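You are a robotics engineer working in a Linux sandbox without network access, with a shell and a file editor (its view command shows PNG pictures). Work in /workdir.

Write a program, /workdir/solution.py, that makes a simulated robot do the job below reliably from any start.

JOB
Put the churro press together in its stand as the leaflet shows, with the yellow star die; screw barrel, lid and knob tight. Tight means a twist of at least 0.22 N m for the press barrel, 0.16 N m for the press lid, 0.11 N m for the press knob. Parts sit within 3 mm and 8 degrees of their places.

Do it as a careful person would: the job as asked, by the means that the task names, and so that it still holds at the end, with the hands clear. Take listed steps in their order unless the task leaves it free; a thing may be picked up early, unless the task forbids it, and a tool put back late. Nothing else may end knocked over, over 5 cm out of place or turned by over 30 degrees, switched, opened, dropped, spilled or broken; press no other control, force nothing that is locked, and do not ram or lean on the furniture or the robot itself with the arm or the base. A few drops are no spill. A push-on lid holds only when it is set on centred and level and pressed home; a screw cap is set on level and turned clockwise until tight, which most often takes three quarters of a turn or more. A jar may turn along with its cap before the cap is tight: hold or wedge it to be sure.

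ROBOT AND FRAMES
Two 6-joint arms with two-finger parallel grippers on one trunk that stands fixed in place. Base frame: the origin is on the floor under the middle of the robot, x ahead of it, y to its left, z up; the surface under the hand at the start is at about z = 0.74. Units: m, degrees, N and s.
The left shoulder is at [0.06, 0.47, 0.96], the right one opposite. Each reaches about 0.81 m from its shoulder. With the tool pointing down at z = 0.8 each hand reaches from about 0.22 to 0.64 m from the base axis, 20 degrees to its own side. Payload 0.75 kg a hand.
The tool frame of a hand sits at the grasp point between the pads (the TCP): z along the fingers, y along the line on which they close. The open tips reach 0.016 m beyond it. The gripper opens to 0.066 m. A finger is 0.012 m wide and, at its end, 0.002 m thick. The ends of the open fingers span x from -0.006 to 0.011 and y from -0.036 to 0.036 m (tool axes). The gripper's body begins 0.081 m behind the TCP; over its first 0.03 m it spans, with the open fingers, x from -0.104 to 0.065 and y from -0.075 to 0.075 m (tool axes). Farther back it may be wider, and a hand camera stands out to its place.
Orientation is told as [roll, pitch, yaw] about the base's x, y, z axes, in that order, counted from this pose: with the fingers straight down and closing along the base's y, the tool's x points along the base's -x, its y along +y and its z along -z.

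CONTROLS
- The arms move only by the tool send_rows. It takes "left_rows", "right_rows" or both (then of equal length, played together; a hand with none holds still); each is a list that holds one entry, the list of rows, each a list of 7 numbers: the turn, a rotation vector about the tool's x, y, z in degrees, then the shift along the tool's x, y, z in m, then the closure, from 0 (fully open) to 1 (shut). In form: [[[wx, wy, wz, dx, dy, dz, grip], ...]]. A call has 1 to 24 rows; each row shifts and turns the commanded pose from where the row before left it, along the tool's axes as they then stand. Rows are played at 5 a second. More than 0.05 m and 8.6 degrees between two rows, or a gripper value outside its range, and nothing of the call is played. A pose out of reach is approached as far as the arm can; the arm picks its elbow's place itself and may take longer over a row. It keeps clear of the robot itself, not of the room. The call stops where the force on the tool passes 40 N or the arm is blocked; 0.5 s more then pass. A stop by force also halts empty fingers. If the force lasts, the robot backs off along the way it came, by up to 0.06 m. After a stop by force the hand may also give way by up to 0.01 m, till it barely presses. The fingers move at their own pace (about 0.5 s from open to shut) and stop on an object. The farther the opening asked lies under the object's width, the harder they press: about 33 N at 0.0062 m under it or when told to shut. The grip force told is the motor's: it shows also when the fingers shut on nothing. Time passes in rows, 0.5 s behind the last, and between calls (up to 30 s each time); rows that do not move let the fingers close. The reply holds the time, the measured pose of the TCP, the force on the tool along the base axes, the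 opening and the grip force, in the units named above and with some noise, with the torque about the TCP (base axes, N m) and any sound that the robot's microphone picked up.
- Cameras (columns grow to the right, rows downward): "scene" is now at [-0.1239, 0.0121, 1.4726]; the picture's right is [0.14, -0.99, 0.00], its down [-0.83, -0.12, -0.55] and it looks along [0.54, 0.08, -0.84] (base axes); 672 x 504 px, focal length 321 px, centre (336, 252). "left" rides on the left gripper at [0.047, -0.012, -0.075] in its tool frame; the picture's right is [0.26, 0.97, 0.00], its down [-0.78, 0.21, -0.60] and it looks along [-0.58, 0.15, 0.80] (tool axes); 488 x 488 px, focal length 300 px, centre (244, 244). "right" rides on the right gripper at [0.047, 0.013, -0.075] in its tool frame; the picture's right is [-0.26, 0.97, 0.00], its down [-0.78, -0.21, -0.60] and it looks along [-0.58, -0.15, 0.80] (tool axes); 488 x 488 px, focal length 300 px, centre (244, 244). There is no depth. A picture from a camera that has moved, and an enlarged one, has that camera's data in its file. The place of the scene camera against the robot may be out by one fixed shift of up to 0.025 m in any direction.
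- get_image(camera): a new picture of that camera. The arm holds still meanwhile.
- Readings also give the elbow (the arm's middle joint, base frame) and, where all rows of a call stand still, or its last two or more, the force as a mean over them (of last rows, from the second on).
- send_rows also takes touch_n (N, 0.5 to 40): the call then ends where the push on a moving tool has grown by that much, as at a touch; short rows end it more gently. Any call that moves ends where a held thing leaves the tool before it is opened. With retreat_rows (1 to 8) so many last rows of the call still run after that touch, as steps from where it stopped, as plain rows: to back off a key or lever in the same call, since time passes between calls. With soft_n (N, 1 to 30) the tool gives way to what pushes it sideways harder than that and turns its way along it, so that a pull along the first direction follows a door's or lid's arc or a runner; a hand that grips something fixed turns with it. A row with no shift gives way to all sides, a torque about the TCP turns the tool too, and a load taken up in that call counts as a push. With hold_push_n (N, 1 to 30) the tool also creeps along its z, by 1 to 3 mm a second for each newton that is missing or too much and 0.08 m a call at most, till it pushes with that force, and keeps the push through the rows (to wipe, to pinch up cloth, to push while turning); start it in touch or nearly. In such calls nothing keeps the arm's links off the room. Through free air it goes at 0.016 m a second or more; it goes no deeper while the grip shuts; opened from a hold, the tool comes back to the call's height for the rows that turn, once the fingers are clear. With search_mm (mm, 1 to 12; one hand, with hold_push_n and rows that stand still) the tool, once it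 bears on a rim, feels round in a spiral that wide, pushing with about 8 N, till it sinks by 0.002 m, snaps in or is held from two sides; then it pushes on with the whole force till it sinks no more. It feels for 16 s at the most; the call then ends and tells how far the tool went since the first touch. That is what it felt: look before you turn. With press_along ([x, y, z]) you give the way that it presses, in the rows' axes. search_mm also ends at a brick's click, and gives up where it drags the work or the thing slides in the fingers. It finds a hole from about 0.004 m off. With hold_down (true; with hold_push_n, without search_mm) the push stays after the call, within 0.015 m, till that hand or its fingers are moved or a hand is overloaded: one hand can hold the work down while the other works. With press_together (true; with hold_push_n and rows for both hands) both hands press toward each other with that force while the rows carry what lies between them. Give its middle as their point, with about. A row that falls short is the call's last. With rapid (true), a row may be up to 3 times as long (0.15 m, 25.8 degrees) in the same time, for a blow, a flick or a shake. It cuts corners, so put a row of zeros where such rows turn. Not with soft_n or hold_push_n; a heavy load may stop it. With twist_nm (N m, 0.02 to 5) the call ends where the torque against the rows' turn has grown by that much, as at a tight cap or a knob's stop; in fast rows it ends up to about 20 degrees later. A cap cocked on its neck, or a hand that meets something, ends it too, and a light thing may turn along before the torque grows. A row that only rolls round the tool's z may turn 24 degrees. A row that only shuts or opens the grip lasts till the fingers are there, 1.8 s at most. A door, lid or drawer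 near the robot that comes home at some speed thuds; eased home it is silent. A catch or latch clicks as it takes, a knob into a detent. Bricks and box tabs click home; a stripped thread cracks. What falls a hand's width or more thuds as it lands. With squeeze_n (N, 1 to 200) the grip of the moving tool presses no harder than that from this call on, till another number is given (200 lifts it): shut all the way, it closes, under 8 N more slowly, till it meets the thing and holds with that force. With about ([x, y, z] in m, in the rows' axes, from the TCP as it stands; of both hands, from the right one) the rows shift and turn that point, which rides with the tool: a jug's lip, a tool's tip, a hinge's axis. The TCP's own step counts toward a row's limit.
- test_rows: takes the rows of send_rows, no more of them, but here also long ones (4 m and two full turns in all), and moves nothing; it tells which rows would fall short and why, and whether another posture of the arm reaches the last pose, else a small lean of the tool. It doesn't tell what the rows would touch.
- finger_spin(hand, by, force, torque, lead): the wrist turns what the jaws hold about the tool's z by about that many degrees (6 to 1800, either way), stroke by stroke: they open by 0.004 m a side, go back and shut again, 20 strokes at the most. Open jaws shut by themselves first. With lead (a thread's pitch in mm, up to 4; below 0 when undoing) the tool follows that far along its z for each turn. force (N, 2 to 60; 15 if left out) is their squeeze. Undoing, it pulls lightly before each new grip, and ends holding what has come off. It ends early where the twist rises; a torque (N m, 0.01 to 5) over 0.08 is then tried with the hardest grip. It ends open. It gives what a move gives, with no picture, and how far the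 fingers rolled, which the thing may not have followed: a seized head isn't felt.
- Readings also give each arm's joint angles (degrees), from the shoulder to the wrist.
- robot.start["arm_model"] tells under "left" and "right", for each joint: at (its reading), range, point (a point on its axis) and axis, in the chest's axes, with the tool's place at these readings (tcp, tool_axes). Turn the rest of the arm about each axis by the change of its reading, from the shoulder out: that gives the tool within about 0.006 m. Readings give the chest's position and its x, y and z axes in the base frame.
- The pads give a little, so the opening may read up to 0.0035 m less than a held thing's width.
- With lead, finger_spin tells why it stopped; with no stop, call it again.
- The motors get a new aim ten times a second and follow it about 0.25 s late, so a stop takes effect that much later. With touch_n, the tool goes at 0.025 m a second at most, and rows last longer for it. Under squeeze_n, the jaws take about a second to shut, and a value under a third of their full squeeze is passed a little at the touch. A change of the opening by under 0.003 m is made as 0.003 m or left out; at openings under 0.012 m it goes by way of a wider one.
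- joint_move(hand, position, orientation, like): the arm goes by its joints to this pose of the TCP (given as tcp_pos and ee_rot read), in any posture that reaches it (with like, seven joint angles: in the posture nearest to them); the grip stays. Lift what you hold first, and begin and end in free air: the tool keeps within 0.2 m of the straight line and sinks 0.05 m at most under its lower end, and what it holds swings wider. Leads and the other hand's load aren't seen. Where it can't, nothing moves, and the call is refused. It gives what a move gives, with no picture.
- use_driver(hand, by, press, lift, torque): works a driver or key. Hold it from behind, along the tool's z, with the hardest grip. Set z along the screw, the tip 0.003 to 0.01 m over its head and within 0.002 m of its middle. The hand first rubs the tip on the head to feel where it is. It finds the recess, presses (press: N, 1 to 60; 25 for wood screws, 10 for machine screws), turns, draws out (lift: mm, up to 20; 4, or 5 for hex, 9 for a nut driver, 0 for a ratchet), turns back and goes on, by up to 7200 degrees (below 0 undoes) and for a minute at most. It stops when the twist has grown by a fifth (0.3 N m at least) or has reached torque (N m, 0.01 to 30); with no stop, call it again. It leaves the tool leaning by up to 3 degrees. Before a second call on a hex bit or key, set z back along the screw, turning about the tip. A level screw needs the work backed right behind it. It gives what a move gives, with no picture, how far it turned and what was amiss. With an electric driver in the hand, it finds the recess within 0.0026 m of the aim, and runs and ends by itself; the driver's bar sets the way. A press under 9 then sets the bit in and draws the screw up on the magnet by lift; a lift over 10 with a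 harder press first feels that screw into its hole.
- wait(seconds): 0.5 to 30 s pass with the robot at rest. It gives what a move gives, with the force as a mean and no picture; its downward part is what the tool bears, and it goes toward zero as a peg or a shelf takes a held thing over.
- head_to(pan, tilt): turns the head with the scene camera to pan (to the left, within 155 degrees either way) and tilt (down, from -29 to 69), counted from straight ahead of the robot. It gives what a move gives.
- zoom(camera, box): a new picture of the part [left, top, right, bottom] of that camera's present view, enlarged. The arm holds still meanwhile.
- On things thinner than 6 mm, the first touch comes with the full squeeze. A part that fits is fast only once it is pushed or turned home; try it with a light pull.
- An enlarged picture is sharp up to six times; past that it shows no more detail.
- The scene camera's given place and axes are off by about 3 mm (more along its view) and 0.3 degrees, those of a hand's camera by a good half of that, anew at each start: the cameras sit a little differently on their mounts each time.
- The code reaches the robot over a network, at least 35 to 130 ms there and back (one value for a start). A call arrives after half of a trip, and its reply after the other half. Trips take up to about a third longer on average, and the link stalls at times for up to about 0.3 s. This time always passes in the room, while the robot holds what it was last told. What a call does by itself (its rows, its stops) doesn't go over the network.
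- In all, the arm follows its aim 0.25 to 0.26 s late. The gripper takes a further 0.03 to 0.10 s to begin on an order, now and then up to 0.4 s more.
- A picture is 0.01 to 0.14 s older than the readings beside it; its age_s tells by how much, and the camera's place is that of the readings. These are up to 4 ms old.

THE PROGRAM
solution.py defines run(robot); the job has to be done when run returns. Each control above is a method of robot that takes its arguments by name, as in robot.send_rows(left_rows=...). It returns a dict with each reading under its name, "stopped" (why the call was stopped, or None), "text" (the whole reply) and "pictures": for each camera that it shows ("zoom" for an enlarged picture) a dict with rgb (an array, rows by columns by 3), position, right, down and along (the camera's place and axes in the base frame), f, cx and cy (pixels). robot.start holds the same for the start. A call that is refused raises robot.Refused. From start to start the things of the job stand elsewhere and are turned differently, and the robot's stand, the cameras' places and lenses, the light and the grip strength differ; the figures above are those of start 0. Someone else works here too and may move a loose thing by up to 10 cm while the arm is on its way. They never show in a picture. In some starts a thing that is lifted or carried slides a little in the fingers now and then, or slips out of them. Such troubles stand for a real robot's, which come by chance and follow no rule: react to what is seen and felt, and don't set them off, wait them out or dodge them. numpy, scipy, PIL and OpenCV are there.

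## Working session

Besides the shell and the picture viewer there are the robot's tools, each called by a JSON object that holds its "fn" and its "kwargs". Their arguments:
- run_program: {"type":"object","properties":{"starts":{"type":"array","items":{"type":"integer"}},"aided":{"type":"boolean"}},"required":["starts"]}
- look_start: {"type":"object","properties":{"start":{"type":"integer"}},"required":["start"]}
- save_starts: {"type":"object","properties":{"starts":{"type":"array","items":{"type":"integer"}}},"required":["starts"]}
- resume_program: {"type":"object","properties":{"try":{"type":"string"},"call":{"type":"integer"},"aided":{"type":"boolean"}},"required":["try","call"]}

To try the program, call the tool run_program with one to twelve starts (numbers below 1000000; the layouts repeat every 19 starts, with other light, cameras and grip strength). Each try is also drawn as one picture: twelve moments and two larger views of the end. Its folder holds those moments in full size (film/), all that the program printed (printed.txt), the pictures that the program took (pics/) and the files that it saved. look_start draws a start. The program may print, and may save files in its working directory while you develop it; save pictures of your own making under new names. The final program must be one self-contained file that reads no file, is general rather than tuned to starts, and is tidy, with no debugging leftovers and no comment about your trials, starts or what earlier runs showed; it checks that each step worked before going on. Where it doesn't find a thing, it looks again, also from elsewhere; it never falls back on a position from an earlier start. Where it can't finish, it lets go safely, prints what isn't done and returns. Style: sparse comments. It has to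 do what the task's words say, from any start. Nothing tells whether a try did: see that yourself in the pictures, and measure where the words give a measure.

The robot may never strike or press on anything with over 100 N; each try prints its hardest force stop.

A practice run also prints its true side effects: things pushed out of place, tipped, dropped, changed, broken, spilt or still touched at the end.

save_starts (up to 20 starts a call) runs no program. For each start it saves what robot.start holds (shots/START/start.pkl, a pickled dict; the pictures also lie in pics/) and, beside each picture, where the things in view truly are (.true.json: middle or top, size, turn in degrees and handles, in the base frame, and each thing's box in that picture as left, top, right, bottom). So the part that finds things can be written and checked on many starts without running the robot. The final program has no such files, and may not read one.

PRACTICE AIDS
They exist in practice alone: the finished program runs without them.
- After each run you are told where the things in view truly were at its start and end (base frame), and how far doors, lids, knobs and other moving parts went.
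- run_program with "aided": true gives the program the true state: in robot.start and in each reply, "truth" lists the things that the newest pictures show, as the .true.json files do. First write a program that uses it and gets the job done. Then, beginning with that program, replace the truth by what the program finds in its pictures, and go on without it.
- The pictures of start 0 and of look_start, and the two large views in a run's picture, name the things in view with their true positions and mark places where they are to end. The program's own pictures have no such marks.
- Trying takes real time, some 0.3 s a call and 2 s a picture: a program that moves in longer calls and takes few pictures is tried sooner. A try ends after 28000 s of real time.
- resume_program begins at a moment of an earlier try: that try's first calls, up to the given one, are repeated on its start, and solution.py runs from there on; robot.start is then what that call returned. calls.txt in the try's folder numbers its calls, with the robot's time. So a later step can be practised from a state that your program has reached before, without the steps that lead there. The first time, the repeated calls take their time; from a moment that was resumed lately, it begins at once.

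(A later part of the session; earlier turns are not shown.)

```bash
cd /workdir && cat src/i_plan.py && cat src/e_world.py
```

```text
# ---------------------------------------------------------------- planning

PAD = UP * 0.012
GAPE = 0.018
HEXAGONS = ('stand', 'ring')
Grip = namedtuple('Grip', 'T tilt width force back')
Seat = namedtuple('Seat', 'onto over entry release rest tilt')
Thread = namedtuple('Thread', 'pitch twist push')


def grips(name, height, width, tilts, force=60, aside=0, along=0, back=45, cant=0):
    """Tool poses in a part's frame, with the fingertips down to height, leaning about the closing axis."""
    found = []
    for tilt in np.radians(sorted({*tilts, *(-t for t in tilts)})):
        pad = MM * np.array([along, 0, height + 6.5 * abs(np.sin(tilt)) + 4 * np.cos(tilt)])
        T = pose(rz(30 * DEG * (name in HEXAGONS)), pad) @ pose(rx(cant * DEG) @ ry(tilt) @ DOWN, [0, aside * MM, 0]) @ pose(p=-PAD)
        body = hand_balls(0)[hand_balls(0)[:, 3] > 0]
        if name == 'stand' or (SHAPES[name].distance(apply(T, body[:, :3])) > body[:, 3] + 0.004).all():
            found.append(Grip(T, abs(tilt) + 4 * abs(cant * DEG), width * MM, force, back * MM))
    return found


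GRIPS = {
    'stand': [grip for aside in (33, -33) for grip in grips('stand', 41.5, 11, (0, 15, 30, 40, 50), aside=aside)],
    'ring': grips('ring', 13.3, 51, (0, 15, 30), 25),
    'die': grips('die', 13.5, 40.8, (0, 15, 30), 20),
    'seal': grips('seal', 1.2, 2.9, (0, 15, 30), 8, 18.9),
    'barrel': grips('barrel', 117.5, 47.1, (0,)) + grips('barrel', 92, 42.9, (20, 30), back=65)
    + grips('barrel', 60, 42.9, (45, 60, 75, 90, 105, 120, 135), back=75),
    'piston': grips('piston', 136, 10.6, (0, 15, 30, 45, 60), back=80) + grips('piston', 95, 10.6, (45, 60, 75, 90)),
    'lid': grips('lid', 1.8, 55.8, (0, 15, 30, 40)),
    'bar': [grip for along in (20, -20, 45, -45) for height, tilts, cant in
            ((2.5, (0, 15, 30, 40), 0), (7, (0,), 15), (7, (0,), -15))
            for grip in grips('bar', height, 21.8, tilts, 30, along=along, cant=cant)],
    'knob': grips('knob', 12.5, 29.7, (0, 15, 30, 40)),
}

# Heights of each part's foot above the table, and how far the hand that brings it may lean.
SEATS = {name: Seat(onto, *np.multiply(heights, MM), tilt * DEG) for name, onto, *heights, tilt in [
    ('ring', 'stand', 50.6, 50.6, 39.8, 39.8, 20),
    ('die', 'ring', 63.6, 53.9, 50.4, 33.6, 20),
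    ('seal', 'ring', 63.6, 63.6, 62.4, 51.9, 20),
    ('barrel', 'ring', 63.6, 63.6, 63.5, 56, 1),
    ('piston', 'barrel', 186, 186, 61, 52, 80),
    ('lid', 'piston', 248, 213, 185.5, 178, 1),
    ('bar', 'piston', 248, 248, 222.3, 222.3, 50),
    ('knob', 'piston', 248, 248, 244, 238, 1)]}

# The twist is what makes it tight, with a margin. The push on the knob keeps the piston from turning along.
THREADS = {'barrel': Thread(2.5 * MM, 0.42, 0), 'lid': Thread(2.5 * MM, 0.3, 0), 'knob': Thread(MM, 0.15, 14)}


def turns(name):
    step = 60 if name in HEXAGONS else SYMMETRY.get(name, 15)
    return np.array([pose(rz(a)) for a in np.radians(np.arange(0, 360, step))])


def backed(T, distance):
    return T @ pose(p=[0, 0, -distance])


def strain(q):
    """How awkward postures are."""
    stretch, fold = np.maximum(75 * DEG - q[..., 2], 0) / (25 * DEG), np.maximum(35 * DEG - q[..., 4], 0) / (20 * DEG)
    return np.where(leeway(q) > 0.02, stretch ** 2 + fold ** 2 + 0.2 * q[..., 3] ** 2 + 0.03 * q[..., 5] ** 2, np.inf)


def easiest(arm, options, skip, width, extra=0.0):
    """The cost and the index of the best of several sequences of tool poses."""
    q = arm.world.joints(arm.hand, options)
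    cost = strain(q).max(1) + extra + np.where(np.ptp(q, axis=1).max(1) < 1.5, 0, np.inf)
    ok = np.isfinite(cost)
    if ok.any():
        room = arm.clearance(q[ok], skip, min(width + GAPE, OPENING)).min(1)
        cost[ok] += np.where(room > -MM, (np.maximum(0.008 - room, 0) / 0.004) ** 2 - 10 * room + 0.5, np.inf)
    return cost.min(), cost.argmin()


def take(arm, name, grip, T):
    """The cost of gripping a part that is at T, and the tool's pose in the part's frame."""
    G = turns(name) @ grip.T
    cost, best = easiest(arm, np.stack([backed(T @ G, 0.007), backed(T @ G, grip.back)], 1), [name], grip.width)
    return cost + 0.5 * grip.tilt ** 2, G[best]


def lookout(hand, name, T):
    """Where the tool waits above a seat: far enough aside that a part over the pin does not hide it."""
    aside = T[..., :3, :3] @ [-0.015, 0.035 * SIDE[hand], 0] * [1, 1, 0] * (SEATS[name].onto == 'piston')
    T = T.copy()
    T[..., :3, 3] += aside + UP * (SEATS[name].over + 0.022)
    return T


def fit_in(arm, name, inside, width):
    """The cost of bringing a part that sits in the hand like this to its seat, and its turn in the stand."""
    seat, stand = SEATS[name], arm.world.pose('stand')
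    options = turns('any' if name == 'bar' else name)
    T = stand @ options @ inv(inside)
    extra = 2.0 * (abs(options[:, 1, 0]) > 0.01) if name == 'bar' else 0.0
    if name in THREADS:
        extra = 0.5 * abs(arm.world.joints(arm.hand, pose(p=UP * seat.entry) @ T)[:, 5] + 2.5)
    poses = [lookout(arm.hand, name, T), *(pose(p=UP * z) @ T for z in (seat.over + 0.02, seat.release + 0.008))]
    cost, best = easiest(arm, np.stack(poses, 1), [name, 'piston'], width, extra)
    return cost, options[best]


def plan(arms, name, T, spots):
    """Which arm takes a part, with which grip, and on which spot it is set down on the way, if at all."""
    ways = [(arm, grip) for arm in arms for grip in GRIPS[name]]
    first = np.array([take(arm, name, grip, T)[0] for arm, grip in ways])
    last = np.array([fit_in(arm, name, inv(grip.T), grip.width)[0] + 3 * (grip.tilt / SEATS[name].tilt) ** 2
                     if grip.tilt < SEATS[name].tilt else np.inf for arm, grip in ways])
    plans = [((first + last).min(), (first + last).argmin(), None)]
    for spot in spots if plans[0][0] > first.min() + last.min() + 5 else []:
        there = np.array([take(arm, name, grip, spot)[0] if a < first.min() + 6 or b < last.min() + 4 else np.inf
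                          for (arm, grip), a, b in zip(ways, first, last)])
        plans.append(((first + there).min() + (there + last).min() + 4, (first + there).argmin(), spot))
    cost, best, spot = min(plans, key=lambda plan: plan[0])
    note('PLAN', name, ways[best][0].hand, 'tilt %.0f cost %.1f (direct %.1f, first %.1f last %.1f)' % (ways[best][1].tilt / DEG, cost, plans[0][0], first.min(), last.min()), spot is not None and where(spot))
    if not np.isfinite(cost):
        raise Trouble(f'no arm can bring the {name}')
    return *ways[best], spot


def stretch(P):
    """How far points are from the left and from the right shoulder."""
    return np.array([norm(P[..., :2] - SHOULDER[hand][:2, 3]) for hand in SIDE])


def free_spots(world, ground, name):
    """Yields poses in which a part can stand on the table or a tray, first those that both arms reach best."""
    others = [other for other in world.loose() if other not in (name, *TRAYS)]
    on_tray = distances(world, set(TRAYS) & set(world.holder), 0.002) < 0
    radius = SHAPES[name].radius
    free = (ground.room > radius + 0.006) & (ground.inset > 0.05) & (distances(world, others, 0.01) > radius + 0.015)
    cost = np.where(free, stretch(GRID).max(0), np.inf)
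    for _ in range(25):
        cell = np.unravel_index(cost.argmin(), cost.shape)
        if not np.isfinite(cost[cell]):
            return
        cost[norm(GRID - GRID[cell]) < 0.035] = np.inf
        for yaw in range(0, SYMMETRY.get(name, 1), 30):
            yield pose(rz(yaw * DEG), GRID[cell] + UP * 0.006 * on_tray[cell])


def work_spot(world, ground):
    """The move that slides the stand, clear of the rest, to where a hand can work on top of the press."""
    S = world.pose('stand')
    others = distances(world, [name for name in world.loose() if name != 'stand'], 0.008)
    cells = np.stack(np.mgrid[-32:33, -32:33], -1) * CELL
    plate = (abs(cells @ S[:2, :2]) < 0.07).all(-1).astype(np.uint8)
    room = cv2.erode(others.astype(np.float32), plate)
    spots = GRID[(ground.inset > 0.06) & (room > 0.004) & (norm(GRID - S[:3, 3]) < 0.35)]
    way = S[:3, 3] + np.linspace(0, 1, 30)[:, None, None] * (spots - S[:3, 3])
    room = room[tuple(np.round((way - GRID[0, 0]) / CELL).astype(int).T[:2])]
    spots = np.vstack([S[:3, 3], spots[(room >= np.minimum(room[:, :1], 0.004) - MM).all(1)]])
    moves = spots - S[:3, 3]
    return moves[(np.maximum(stretch(spots).min(0), 0.43) + 0.05 * norm(moves) + 0.015 * moves.any(1)).argmin()]


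def towing(arms, move):
    """The arm, the grip and the tool's pose on the stand that suit a move best."""
    ways = []
    for arm in arms:
        S = arm.world.pose('stand')
        for grip in GRIPS['stand']:
            G = turns('stand') @ grip.T
            trailing = 1 - unit((S @ G @ [*PAD, 1] - S[:, 3])[:, :2]) @ unit(move[:2])
            poses = np.stack([S @ G, backed(S @ G, grip.back), shifted(S, move) @ G], 1)
            cost, best = easiest(arm, poses, ['stand'], grip.width, 2 * trailing + grip.tilt ** 2)
            ways.append((cost, arm, grip, G[best]))
    cost, *way = min(ways, key=lambda way: way[0])
    note('TOW', way[0].hand, 'tilt %.0f cost %.1f' % (way[1].tilt / DEG, cost), move / MM)
    if not np.isfinite(cost):
        raise Trouble('no arm can move the stand')
    return way


# ------------------------------------------------------------- world model

def covariance(mm, degrees, R=np.eye(3)):
    """Of a pose with axes R, from its doubt along and about its parent's axes."""
    sd = np.r_[np.ones(3) * mm * MM, np.ones(3) * degrees * DEG]
    A = np.kron(np.eye(2), R)
    return A.T @ np.diag(sd ** 2) @ A


TRUNK = [(Shape().solid(rectangle(600, 1220), 0, 102), pose(p=[-0.13, 0, TABLE]))] + [
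    (Shape().solid(88, 90, 165).solid(62, 90, 260), pose(p=[*T[:2, 3], TABLE])) for T in SHOULDER.values()]


class Sight:
    """A part's pose as one camera saw it, linearised about the present estimate."""

    def __init__(self, eye, thing, fit):
        self.eye, self.thing, self.T, self.at = eye, thing, fit.T, None
        ray = np.r_[max(0.002, 0.8 * fit.blur) * inv(fit.T)[:3, 3], 0, 0, 0]
        floor = (covariance(0.15, 0.15) + np.outer(ray, ray)) / max(fit.share, 0.2)
        self.info = np.linalg.inv(np.linalg.inv(fit.info + 1e-2 * np.eye(6)) + floor)

    def error(self, world):
        if self.at is None or abs(world.x[self.index] - self.at).max() > 0.002:
            T, self.J, self.index = world.predict(self.eye, self.thing)
            self.miss, self.at = offset(self.T, T), world.x[self.index]
        return self.miss + self.J @ (world.x[self.index] - self.at)


class World:
    """Where the parts are, and how arms and cameras differ from their readings, fitted to all sightings."""

    def __init__(self):
        self.x, self.cov, self.prior = np.zeros(0), np.zeros((0, 0)), np.zeros((0, 0))
        self.slot, self.guess, self.sights = {}, [], []
        self.holder, self.keep_out = {}, []
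        self.q, self.opening = {}, {}
        for hand in SIDE:
            self.unknown((hand, 'joints'), None, np.diag(np.radians([1.2, 0.8, 0.8, 3, 2, 3]) ** 2))
            self.unknown((hand, 'base'), SHOULDER[hand], covariance([3, 3, 2], [0.35, 0.35, 0.01]))
            self.unknown(hand, MOUNT[hand], covariance(1.8, 0.2))

    def read(self, reply):
        for hand in SIDE:
            R = Rotation.from_euler('xyz', reply[hand + '_ee_rot'], degrees=True).as_matrix() @ DOWN
            self.q[hand] = joints(inv(SHOULDER[hand]) @ pose(R, reply[hand + '_tcp_pos']))
            self.opening[hand] = reply[hand + '_gripper_width']

    def unknown(self, key, T, cov):
        self.slot[key] = len(self.guess)
        self.guess.append(T)
        self.x = np.r_[self.x, np.zeros(6)]
        self.cov, self.prior = block_diag(self.cov, cov), block_diag(self.prior, np.linalg.inv(cov))

    def put(self, name, T, mm, degrees, holder=None):
        """From now on the part is about at T and goes along with its holder, a hand or the stand."""
        self.holder[name] = holder
        T = inv(self.frame(holder)) @ T
        self.unknown(name, T, covariance(mm, degrees, T[:3, :3]))

    def lay(self, name, T):
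        """The thing rests by itself, about at T."""
        if name in HEAVY:
            self.put(name, pose(levelled(T)[:3, :3], [*T[:2, 3], TABLE]), [30, 30, 0.1], [0.05, 0.05, 10])
        elif lean(T) < 4 * DEG:
            self.put(name, levelled(T), [30, 30, 6], [1, 1, 10])
        else:
            self.put(name, T, [30, 30, 6], 8)

    def forget(self, name):
        self.put(name, self.pose(name), 50, 30)
        del self.holder[name]

    def value(self, slot):
        return nudged(self.guess[slot], self.x[6 * slot:6 * slot + 6])

    def local(self, key):
        return self.value(self.slot[key])

    def zeros(self, hand):
        return self.x.reshape(-1, 6)[self.slot[hand, 'joints']]

    def links(self, hand, q=None):
        return self.local((hand, 'base')) @ frames((self.q[hand] if q is None else q) + self.zeros(hand))

    def tool(self, hand, q=None):
        return self.links(hand, q)[..., -1, :, :]

    def joints(self, hand, T):
        return joints(inv(self.local((hand, 'base'))) @ T) - self.zeros(hand)

    def frame(self, holder):
        return self.tool(holder) if holder in SIDE else self.local(holder) if holder else pose()

    def carrier(self, key):
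        holder = key if key in SIDE else self.holder.get(key)
        return self.slot[key], holder, self.q[holder] if holder in SIDE else self.slot.get(holder)

    def pose(self, key):
        """Of a part or a camera, in the room."""
        return self.frame(self.carrier(key)[1]) @ self.local(key)

    def loose(self):
        return [name for name, holder in self.holder.items() if holder is None]

    def held(self, hand):
        return next((name for name, holder in self.holder.items() if holder == hand), None)

    def chain(self, slot, holder, state):
        T, motions = self.value(slot), {}
        if holder in SIDE:
            F = self.links(holder, state)
            T = F[-1] @ T
            motions = {self.slot[holder, 'base']: adjoint(self.local((holder, 'base'))),
                       self.slot[holder, 'joints']: jacobian(F, np.zeros(3))}
        elif holder:
            T, motions = self.value(state) @ T, {state: adjoint(self.value(state))}
        return T, {**motions, slot: adjoint(T)}

    def predict(self, eye, thing):
        """A thing's pose in a camera's frame, and its derivative by the unknowns at index."""
        (C, ours), (T, its) = self.chain(*eye), self.chain(*thing)
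        slots = sorted({*ours, *its})
        J = adjoint(inv(T)) @ np.hstack([its.get(k, 0) - ours.get(k, 0) for k in slots])
        return inv(C) @ T, J, (6 * np.array(slots)[:, None] + np.arange(6)).ravel()

    def expect(self, camera, name, q=None):
        eye = self.carrier(camera) if q is None else (self.slot[camera], camera, q)
        T, J, index = self.predict(eye, self.carrier(name))
        return T, J @ self.cov[np.ix_(index, index)] @ J.T

    def sight(self, camera, name, fit):
        rough = fit._replace(info=fit.info / 500)
        return Sight(self.carrier(camera), self.carrier(name), rough if name in ROUGH else fit)

    def surprise(self, camera, name, fit):
        sight = self.sight(camera, name, fit)
        miss = sight.error(self)
        return miss @ np.linalg.solve(self.expect(camera, name)[1] + np.linalg.inv(sight.info), miss)

    def learn(self, camera, name, fit):
        self.sights.append(self.sight(camera, name, fit))
        for round_ in range(3):
            H, g = self.prior.copy(), self.prior @ self.x
            for sight in self.sights:
                miss = sight.error(self)
                new = round_ == 0 and sight is self.sights[-1]
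                A = sight.J.T @ sight.info / (1 if new else 1 + miss @ sight.info @ miss / 15)
                H[np.ix_(sight.index, sight.index)] += A @ sight.J
                g[sight.index] += A @ miss
            self.x = self.x - np.linalg.solve(H, g)
        self.cov = np.linalg.inv(H)

    def bodies(self, skip=()):
        return TRUNK + [(SHAPES[name], self.pose(name)) for name, holder in self.holder.items()
                        if name not in skip and (holder != 'stand' or holder in self.holder)]

    def laden(self, name):
        """A thing's shape, with the parts that it carries as solids that hide its edges."""
        shape, heights = copy(SHAPES[name]), {part: self.local(part)[2, 3] for part in self.holder}
        shape.solids = shape.solids + [(section, z0 + z, z1 + z, hole) for part, z in heights.items()
                                       if self.holder[part] == name for section, z0, z1, hole in SHAPES[part].solids]
        return shape

    def room(self, centres, radii, skip=()):
        """The least distance, up to 5 cm, from each set of balls to the things in the room."""
        P = centres.reshape(-1, 3)
        r = np.broadcast_to(radii, centres.shape[:-1]).ravel()
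        least = np.minimum(P[:, 2] - r - TABLE, 0.05)
        for shape, T in self.bodies(skip) + self.keep_out:
            middle, size = apply(T, shape.middle), shape.size + 0.05
            near = np.flatnonzero(abs(P[:, 1] - middle[1]) < size + r)
            near = near[norm(P[near] - middle) < size + r[near]]
            least[near] = np.minimum(least[near], shape.distance(apply(inv(T), P[near])) - r[near])
        return least.reshape(centres.shape[:-1]).min(-1)

    def screen(self, camera, skip):
        """A function that tells which points, in the camera's frame, something else hides."""
        C = self.pose(camera)
        bodies = [(shape, inv(T) @ C) for shape, T in self.bodies(skip)]
        middles = np.array([apply(inv(M), shape.middle) for shape, M in bodies])
        sizes = np.array([shape.size for shape, _ in bodies])
        hands = [(inv(self.tool(hand)) @ C, self.opening[hand]) for hand in SIDE]
        arms = [arm_balls(self.links(hand), hand_balls(0)) for hand in SIDE if hand != camera]

        def hidden(Q):
            near = balls_hide(Q, np.zeros(3), middles, sizes).any(0)
            masks = [shape.hides(apply(M, Q), M[:3, 3], 0.2 * MM) for (shape, M), ok in zip(bodies, near) if ok]
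            masks += [fingers_hide(apply(M, Q), M[:3, 3], opening) for M, opening in hands]
            masks += [balls_hide(apply(C, Q), C[:3, 3], centres[r > 0], r[r > 0]).any(1) for centres, r in arms]
            return np.any(masks, 0)
        return hidden
```

```bash
cd /workdir && cat src/f_arm.py src/g_eyes.py
```

```text
# -------------------------------------------------------------------- arms

RUN_UP = 0.017
STIFFNESS = np.array([100, 265, 227, 78, 37, 10])


def friction(q):
    """How far each joint's aim may move either way before the joint follows."""
    return DEG * np.array([0.15, 0.45 + 1.1 * norm(frames(q)[4, :2, 3]), 0.35, 0.12, 0.15, 0.15])


def lead(q, slack):
    """How far the aims lie ahead of the joints, by sag and by where each stands in its friction band."""
    return slack * friction(q) - DEG * np.array([0, 2.6 * norm(frames(q)[4, :2, 3]) - 0.2, 0.35, 0, 0, 0])


def polyline(corners):
    steps = [np.linspace(a, b, 2 + int(abs(b - a)[:5].max() / (1.5 * DEG) + abs(b - a)[5] / (8 * DEG)))[1:]
             for a, b in zip(corners, corners[1:])]
    return np.vstack([corners[0], *steps])


class Arm:
    def __init__(self, robot, world, hand):
        self.robot, self.world, self.hand = robot, world, hand
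        self.reply, self.aim, self.grip = robot.start, self.q, 0.0
        self.bias, self.lost = np.zeros(6), True
        self.home = joints(pose(DOWN, [0.24, 0.02 * SIDE[hand], 0.12]))
        self.random = np.random.default_rng(0)

    @property
    def q(self):
        return self.world.q[self.hand]

    @property
    def tool(self):
        return self.world.tool(self.hand)

    @property
    def opening(self):
        return self.world.opening[self.hand]

    @property
    def gripping(self):
        return self.grip == 1 and self.opening > 0.55 * MM

    @property
    def force(self):
        return self.reply[self.hand + '_wrist_force']

    @property
    def twist(self):
        return float(np.dot(self.reply[self.hand + '_moment'], self.tool[:3, 2]))

    def call(self, control, **arguments):
        self.reply = getattr(self.robot, control)(**arguments)
        self.world.read(self.reply)
        return self.reply

    def play(self, aims, **options):
        """Sends aims for the joints as rows."""
        T, rows = frames(np.vstack([self.aim, aims]))[:, -1], []
        for A, B in zip(T, T[1:]):
            d = offset(A, B).round(9)
            pieces = math.ceil(max(norm(d[:3]) / 0.045, norm(d[3:]) / (8.4 * DEG if d[:5].any() else 22 * DEG), 1))
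            for k in range(pieces):
                d = offset(blend(A, B, k / pieces), blend(A, B, (k + 1) / pieces)).round(9)
                rows.append(np.r_[np.degrees(d[3:]), d[:3], self.grip].tolist())
        self.aim = aims[-1]
        for first in range(0, len(rows), 24):
            reply = self.call('send_rows', **{self.hand + '_rows': [rows[first:first + 24]]}, **options)
            if reply['stopped'] or 'out of reach' in reply['text']:
                note('STOP', self.hand, reply['stopped'], extra_text(reply))
                self.aim, self.lost = self.q, True
                self.regain_aim()
                raise Trouble(f'the {self.hand} arm was stopped')

    def regain_aim(self):
        """After a stop the robot's own aim is unknown; a move to a given pose sets it again."""
        aim = self.q + lead(self.q, 0)
        T = SHOULDER[self.hand] @ frames(aim)[-1]
        angles = Rotation.from_matrix(T[:3, :3] @ DOWN).as_euler('xyz', degrees=True)
        try:
            self.call('joint_move', hand=self.hand, position=T[:3, 3].tolist(), orientation=angles.tolist(),
                      like=self.reply[self.hand + '_joint angles'])
        except self.robot.Refused as refusal:
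            note('regain refused', refusal)
            return
        note('regained', np.degrees(self.q - aim))
        self.aim, self.bias, self.lost = aim, np.zeros(6), False

    def rest(self, rows=1, **options):
        self.play([self.aim] * rows, **options)

    def slack(self):
        """Where each joint's aim stands in its friction band, from -1 to 1."""
        return np.clip((self.aim - self.q - self.bias - lead(self.q, 0)) / friction(self.q), -1, 1)

    def relax(self):
        """Takes back whatever push the arm has built up."""
        self.play(np.linspace(self.aim, self.q + self.bias + lead(self.q, self.slack() / 4), 4)[1:])

    def open(self, opening=OPENING):
        self.grip = float(np.clip(1 - opening / OPENING, 0, 1))
        self.rest(2)

    def close(self, force):
        self.grip = 1.0
        self.rest(4, squeeze_n=force)

    def follow(self, path, pace=1.0, **options):
        T = frames(path)[:, -1]
        turn = np.arccos(np.clip(((T[1:, :3, :3] * T[:-1, :3, :3]).sum((1, 2)) - 1) / 2, -1, 1))
        cost = np.max([norm(np.diff(T[:, :3, 3], axis=0)) / 0.034, turn / (7 * DEG),
                       abs(np.diff(path, axis=0)).max(1) / (8 * DEG)], 0)
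        clock = np.r_[0, np.cumsum(cost + 1e-9)] / pace
        ticks = np.arange(1, math.ceil(clock[-1]) + 3)
        speed = np.minimum(np.minimum(ticks, ticks[::-1]), 3)
        path = np.stack([np.interp(np.cumsum(speed) / speed.sum() * clock[-1], clock, j) for j in path.T], 1)
        aims, slack = [], self.slack()
        for before, q in zip(np.vstack([self.q, path]), path):
            slack = np.clip(slack + np.clip(8 * (q - before) / friction(q), -0.9, 0.9), -1, 1)
            self.bias = self.bias * np.exp(-abs(q - before)[:5].max() / 0.5)
            aims.append(q + lead(q, slack) + self.bias)
        self.play(aims + aims[-1:], **options)

    def clearance(self, q, skip=(), opening=None, load=None):
        """How near the arm, with what it holds or with load = (part, pose in hand), comes to anything."""
        world, other = self.world, OTHER[self.hand]
        balls, held = hand_balls(self.opening if opening is None else opening), world.held(self.hand)
        if load or held:
            held, inside = load or (held, world.local(held))
            skin = apply(inside, SHAPES[held].skin())
            balls = np.vstack([balls, np.c_[skin, np.zeros(len(skin))]]) if held not in skip else balls
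        centres, radii = arm_balls(world.links(self.hand, q), balls)
        theirs, sizes = arm_balls(world.links(other), hand_balls(world.opening[other]))
        few = (sizes > 0) | (np.arange(len(sizes)) % 7 == 0)
        apart = (cdist(centres.reshape(-1, 3), theirs[few]) - sizes[few]).min(1).reshape(centres.shape[:-1]) - radii
        return np.minimum(world.room(centres, radii, (*skip, held)), apart.min(-1))

    def route(self, goal, margin):
        """A path for the joints that keeps clear of everything."""
        def raised(q):
            T = self.world.tool(self.hand, q)
            lifted = [self.world.joints(self.hand, shifted(T, UP * z)) for z in (0.04, 0.09, 0.15, 0.22)]
            return [q, *np.clip(lifted, LOWEST, HIGHEST), np.r_[q[0], self.home[1:5], q[5]]]

        def length(corners):
            return norm(np.diff(corners, axis=0) * [1, 1, 0.8, 0.4, 0.4, 0.2]).sum()

        ends = np.array([self.q, goal])
        room, spots = self.clearance(ends), self.world.tool(self.hand, ends)[:, None, :3, 3]
        ways = [[self.q, a, b, goal] for a in raised(self.q) for b in raised(goal)]
        for way in ways * 6:
            middle = (way[1] + way[2]) / 2 + self.random.normal(0, [0.3, 0.3, 0.3, 0.4, 0.4, 0.8])
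            ways.append([*way[:2], np.clip(middle, LOWEST, HIGHEST), *way[2:]])
        for way in sorted(ways, key=lambda way: length(way) + 0.3 * len(way)):
            path = polyline(way)
            gone = norm(self.world.tool(self.hand, path)[:, :3, 3] - spots)
            if (self.clearance(path) > np.minimum((room[:, None] + 0.15 * gone).min(0) - 0.003, margin)).all():
                return path
        raise Trouble(f'the {self.hand} arm finds no clear way')

    def travel(self, goal, margin=0.02):
        if self.lost:
            self.regain_aim()
        self.follow(self.route(goal, margin), 0.8 if self.world.held(self.hand) else 1.0)
        note('  travel', self.hand, np.degrees(self.q).round(), 'miss', np.degrees(self.q - goal))

    def park(self):
        if abs(self.q - self.home).max() > 0.1:
            self.travel(self.home, 0.03)

    def line(self, goal):
        return self.world.joints(self.hand, np.array([blend(self.tool, goal, t) for t in np.linspace(0, 1, 20)]))

    def glide(self, goal, speed=0.05, **options):
        self.follow(self.line(goal), speed / 0.17, **options)

    def miss(self, goal, point):
        T = self.tool
        return np.r_[apply(goal, point) - apply(T, point), rotvec(goal[:3, :3] @ T[:3, :3].T)]

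    def shift(self, shifts, **options):
        """Shifts the aim without turning it, which the arm follows most steadily."""
        T = frames(self.aim)[-1]
        self.play(joints(np.array([shifted(T, d) for d in shifts])), **options)

    def line_up(self, goal, point, way=-UP, within=0.6 * MM):
        """Puts a point of the tool on a line through its goal. Runs at it anew each time, so that friction acts alike."""
        self.glide(goal)
        F = self.world.links(self.hand)
        rates = np.linalg.inv(jacobian(F, F[-1, :3, 3]))[:3, :3]
        slack = np.r_[np.where(rates @ way < 0, -1, 1), self.slack()[3:]]
        aim = self.aim + (slack - self.slack()) * friction(self.q)
        lacking = np.maximum(2 * friction(self.q)[:3] + 0.4 * DEG - abs(rates @ way) * RUN_UP, 0)
        back, aside = -RUN_UP * way, -np.linalg.solve(rates, slack[:3] * lacking)
        run = [0.6 * back, back + aside / 2, back + aside, back + aside, *np.outer([1, 0.7, 0.45, 0.25, 0.1, 0], back)]
        for attempt in range(8):
            miss = self.miss(goal, point)
            note('    line up', show(miss))
            ahead, askew = miss[:3] @ way, 0 < attempt < 4 and norm(miss[3:]) > 0.7 * DEG
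            off = miss[:3] - ahead * way
            if attempt and not askew and norm(off) < within * (1 + attempt / 10):
                break
            mend = off * (0.6 if attempt > 1 and norm(off) < 1.5 * MM else 1) + way * min(ahead + 0.002, 0)
            turn, A = rot(miss[3:] * askew), frames(self.aim if attempt else aim)[-1]
            A = pose(turn @ A[:3, :3], apply(A, point) + mend) @ pose(p=-point)
            self.play(joints(np.array([shifted(A, d) for d in run])))
        self.bias = self.aim - self.q - lead(self.q, slack)

    def lower(self, goal, point, way=-UP, step=1.5 * MM, push=4 * MM):
        """Goes on to goal in small steps, and gives 0, unless it comes to bear on something: then the way that is left."""
        pushed, miss = 0.0, self.miss(goal, point)[:3]
        while (left := miss @ way) > step / 4:
            if pushed > push + step / 4 - 0.5 * MM:
                return left
            meant = min(step, left)
            self.shift([way * meant + (miss - left * way) * (0.35 if pushed < 2 * MM else 0.2)])
            miss = self.miss(goal, point)[:3]
            pushed = max(0.0, pushed + meant - 1.3 * max(left - miss @ way, 0))
            note('    lower', show(self.miss(goal, point)), 'pushed %.1f' % (pushed / MM), self.reply[self.hand + '_wrist_force'])
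        return 0

    def tow(self, goal, point):
        """Pulls something along the table until a point of the tool is at its goal."""
        way, lag = unit(self.miss(goal, point)[:3] * [1, 1, 0]), np.zeros(3)
        self.shift([UP * 0.005])
        while (left := self.miss(goal, point)[:3] * [1, 1, 0]) @ way > 0.003:
            if norm(lag) > 0.055:
                raise Trouble('the stand does not slide')
            step = unit(left) * min(0.015, norm(left))
            self.shift(np.outer([0.25, 0.5, 0.75, 1], step))
            lag += step - left + self.miss(goal, point)[:3] * [1, 1, 0]
            note('    tow', show(self.miss(goal, point)), lag / MM, self.reply[self.hand + '_wrist_force'], self.opening)
            if not self.gripping:
                raise Trouble('the fingers slid off the stand')

    def press(self, force):
        """Leans down harder by so many newtons."""
        F = frames(self.q)
        give = jacobian(F, F[-1, :3, 3])[2] * -force / STIFFNESS
        self.play(self.aim + np.outer([0.25, 0.5, 0.75, 1], give))

    def roll(self, angle, step=12 * DEG, sink=0.0, **options):
        """Turns the wrist clockwise, seen from behind, while the aim sinks."""
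        T, rows = frames(self.aim)[-1], math.ceil(abs(angle) / step)
        share = np.arange(1, rows + 1) / rows
        self.play([joints(shifted(T @ pose(rz(angle * t)), -UP * sink * t)) for t in share], **options)


# ----------------------------------------------------------------- looking

# How far, in mm and degrees, a thing may have shifted unseen.
PLAY = {'hand': ([3, 0.6, 3], [1, 6, 1]), 'stand': ([1, 1, 2], [1.5, 1.5, 8]), 'flat': ([5, 5, 0.1], [0.05, 0.05, 6]),
        'loose': (4, 6)}
LANDMARKS = ('stand', 'ring', 'die', 'green die', 'white die', 'lid', 'bar')


class Eyes:
    def __init__(self, robot, world):
        self.robot, self.world, self.ground = robot, world, None
        self.focal = {camera: data['f'] for camera, data in robot.start['pictures'].items()}
        self.sightings = dict.fromkeys(SIDE, 0)

    def face_table(self):
        self.robot.head_to(pan=5, tilt=52)
        self.robot.wait(seconds=0.5)
        data = self.robot.get_image(camera='scene')['pictures']['scene']
        R = Rotation.from_matrix(np.stack([data['right'], data['down'], data['along']], 1)).as_matrix()
        self.world.unknown('scene', pose(R, data['position']), covariance(12, 0.35))

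    def zoom(self, camera, low, high):
        return self.robot.zoom(camera=camera, box=np.r_[low, high].round(2).tolist())['pictures']['zoom']

    def mosaic(self, camera):
        """A wide picture pieced together from enlarged ones."""
        corner, factor, columns = ((84, 120), 4, 3) if camera == 'scene' else ((0, 0), 2, 2)
        size = FRAME[camera] / factor
        tiles = [[self.zoom(camera, corner + size * (i, j), corner + size * (i + 1, j + 1)) for i in range(columns)]
                 for j in range(2)]
        return Picture(dict(tiles[0][0], rgb=np.vstack([np.hstack([tile['rgb'] for tile in row]) for row in tiles])))

    def close_up(self, camera, points, margin):
        """A picture enlarged round points of the room; None where they are out of view."""
        P, frame, f = apply(inv(self.world.pose(camera)), points), FRAME[camera], self.focal[camera]
        P = P[P[:, 2] > 0.02]
        low = ((P[:, :2] - margin) / P[:, 2:] * f + frame / 2).min(0, initial=9e9).clip(0, frame)
        high = ((P[:, :2] + margin) / P[:, 2:] * f + frame / 2).max(0, initial=0).clip(0, frame)
        if (high - low).min() < 5:
            return None
        half = frame / 2 * np.clip(((high - low) / frame).max(), 1 / 6, 1)
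        if half[0] > 0.45 * frame[0]:
            return Picture(self.robot.get_image(camera=camera)['pictures'][camera])
        middle = np.clip((low + high) / 2, half, frame - half)
        return Picture(self.zoom(camera, middle - half, middle + half))

    def variants(self, name, cov):
        """The moves, in its own axes, that a thing may have made unseen."""
        holder = self.world.holder[name]
        if holder in SIDE:
            pad = inv(self.world.local(name)) @ pose(p=PAD)
            swings = [*map(ry, np.radians(range(-60, 61, 5))), *map(rx, np.radians([-15, -8, 8, 15]))]
            return [pad @ pose(R) @ inv(pad) for R in swings]
        if holder and name == 'bar':
            return [pose(rz(a)) for a in np.radians(range(0, 180, 6))]
        if holder:
            return [pose(p=UP * z * MM) for z in (-6, -3, 3, 6)]
        spread, axes = np.linalg.eigh(cov[:3, :3])
        return [pose(p=axes[:, 2] * k * max(np.sqrt(spread[2]), 2 * MM)) for k in (-3, -2, -1, 1, 2, 3)]

    def check(self, name, camera, reach=0.006, picture=None):
        """Tells whether a thing is within reach of where it should be (None if hidden), and learns from it."""
        world, shape, holder = self.world, SHAPES[name], self.world.holder[name]
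        (T, cov), hidden = world.expect(camera, name), world.screen(camera, [name])
        edges = shape.outline(inv(T)[:3, 3])[0]
        edges = edges[~hidden(apply(T, edges))]
        reach += 2 * np.sqrt(np.trace(cov[:3, :3]))
        picture = len(edges) > 20 and (picture or self.close_up(camera, apply(world.pose(name), edges), reach))
        if not picture:
            note('  hidden', name, camera)
            return None
        mm, degrees = PLAY['hand' if holder in SIDE else holder or ('flat' if name in HEAVY else 'loose')]
        doubt, play = 2 * cov + covariance(0.6, 0.3), covariance(mm, degrees, world.local(name)[:3, :3])
        pixels = int(min(min(reach, 0.02) * picture.f / norm(apply(T, edges)).mean(), 160))
        fit = picture.fit(shape, T, hidden, doubt)
        if fit.score < 0.88 or world.surprise(camera, name, fit) > 20:
            slid = picture.slide(shape, T, hidden, pixels)
            for share in (0.1, 1):
                other = picture.fit(shape, slid, hidden, doubt + share * play)
                fit = other if other.score > fit.score + 0.03 else fit
        if fit.score < 0.72 and name not in ROUGH:
            others = [picture.fit(shape, picture.slide(shape, T @ move, hidden, pixels), hidden, doubt + 0.2 * play)
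                      for move in self.variants(name, cov)]
            other = max(others, key=lambda other: other.score * min(other.share, fit.share) ** 0.5)
            note('   variants %.2f -> %.2f share %.2f' % (fit.score, other.score, other.share))
            fit = other if other.score > max(fit.score + 0.08, 0.66) else fit
        note_fit(world, picture, camera, name, T, fit, hidden)
        if fit.score < LOOKS[name].score:
            return None if fit.share < 0.3 else False
        if world.surprise(camera, name, fit) > 50:
            if holder:
                world.put(name, world.pose(camera) @ fit.T, mm, degrees, holder)
            else:
                world.lay(name, world.pose(camera) @ fit.T)
        world.learn(camera, name, fit)
        return True

    def sees(self, name, *cameras, reach=0.006):
        """Looks with each of the cameras."""
        return any([self.check(name, camera, reach) for camera in cameras])

    def seated(self, name):
        """Tells whether a part that was lost sits in the press."""
        world, seat = self.world, SEATS[name]
        world.put(name, shifted(world.pose('stand'), UP * seat.rest), [1, 1, 3], [1.5, 1.5, 5], 'stand')
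        if not (self.check(name, 'scene', 0.01) and norm(world.local(name)[:2, 3]) < 0.004
                and abs(world.local(name)[2, 3] - seat.rest - 0.003) < 0.006):
            world.forget(name)
        return name in world.holder

    def find(self, name, camera, picture):
        area = self.ground.open | (camera != 'scene') & (GRID[..., 0] < 0.25)
        fit = search(picture, self.world, camera, name, area)
        if fit:
            self.world.lay(name, self.world.pose(camera) @ fit.T)
            self.world.learn(camera, name, fit)
        note('FIND', name, camera, fit and '%.2f %s' % (fit.score, where(self.world.pose(name))), truth(name))
        return bool(fit)

    def survey(self):
        """Looks over the whole table: forgets the things that have gone and seeks all that are missing."""
        if 'scene' not in self.world.slot:
            self.face_table()
        world, picture = self.world, self.mosaic('scene')
        for name in world.loose():
            if self.check(name, 'scene', 0.004, picture) is False:
                world.forget(name)
        for group in (HEAVY, [name for name in LOOKS if name not in HEAVY]):
            self.ground = Ground(picture, world)
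            for name in group:
                if name not in world.holder:
                    self.find(name, 'scene', picture)
        self.ground = Ground(picture, world)
        world.keep_out = world.keep_out or self.ground.bulks
        note_survey(world, picture)

    def viewpoints(self, arm, point, distances, room):
        """Random postures from which the arm's camera looks at a point."""
        random, mount, poses = arm.random, MOUNT[arm.hand], []
        for _ in range(200):
            R = rot(np.r_[random.uniform(-0.7, 0.7, 2), 0]) @ rz(random.uniform(-np.pi, np.pi)) @ DOWN
            ahead = unit(np.r_[random.uniform(-0.15, 0.15, 2), 1]) * random.uniform(*distances)
            ray = rot([0, 0.3, 0]) @ mount[:3, :3] @ ahead
            poses.append(pose(R, point - R @ (mount[:3, 3] + ray)))
        q = self.world.joints(arm.hand, np.array(poses))
        return q[(leeway(q) > 0.05) & (q[:, 2] > 50 * DEG) & (arm.clearance(q) > room)]

    def calibrate(self, arm):
        """Looks at things from the postures that tell most about how the arm differs from its readings."""
        world, floor = self.world, covariance(0.25, 0.25)
        views = [(name, q) for name in LANDMARKS if name in world.holder and self.sightings[arm.hand] < 10
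                 for q in self.viewpoints(arm, world.pose(name)[:3, 3], (0.17, 0.27), 0.045)[:40]]

        def worth(view):
            cov = world.expect(arm.hand, *view)[1][:5, :5]
            gain = np.linalg.slogdet(np.eye(5) + np.linalg.solve(floor[:5, :5], cov))[1]
            return gain - 0.4 * abs(view[1] - arm.q).max()

        while views and self.sightings[arm.hand] < 10:
            name, q = views.pop(int(np.argmax([worth(view) for view in views])))
            arm.travel(q, 0.04)
            if self.check(name, arm.hand):
                self.sightings[arm.hand] += 1
            elif self.check(name, 'scene') is False:
                raise Trouble(f'the {name} is not where it was')

    def hunt(self, arms, name):
        """Seeks a thing with the hands' cameras, from high up, first where the head sees least."""
        world = self.world
        unseen = self.ground.open * (0.1 + covered(world, 'scene', TRAYS)) * (GRID[..., 0] < 0.62)
        if name in world.slot:
            unseen = unseen + (norm(GRID - world.pose(name)[:3, 3] * [1, 1, 0] - UP * TABLE) < 0.1)
        for _ in range(10):
            point = GRID.reshape(-1, 3)[ndimage.uniform_filter(unseen, int(0.2 / CELL)).argmax()]
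            unseen = unseen * (norm(GRID - point) > 0.13)
            arm, idle = sorted(arms, key=lambda arm: -SIDE[arm.hand] * point[1])
            idle.park()
            q = self.viewpoints(arm, point, (0.32, 0.42), 0.045)
            T = world.tool(arm.hand, q) @ MOUNT[arm.hand]
            steep = unit(T[:, :3, 3] - point - [0.1, 0, 0])[:, 2] * (T[:, 2, 3] > TABLE + 0.33)
            if steep.any():
                arm.travel(q[steep.argmax()], 0.04)
                if self.find(name, arm.hand, self.mosaic(arm.hand)):
                    return
        raise Trouble(f'the {name} is nowhere to be seen')
```

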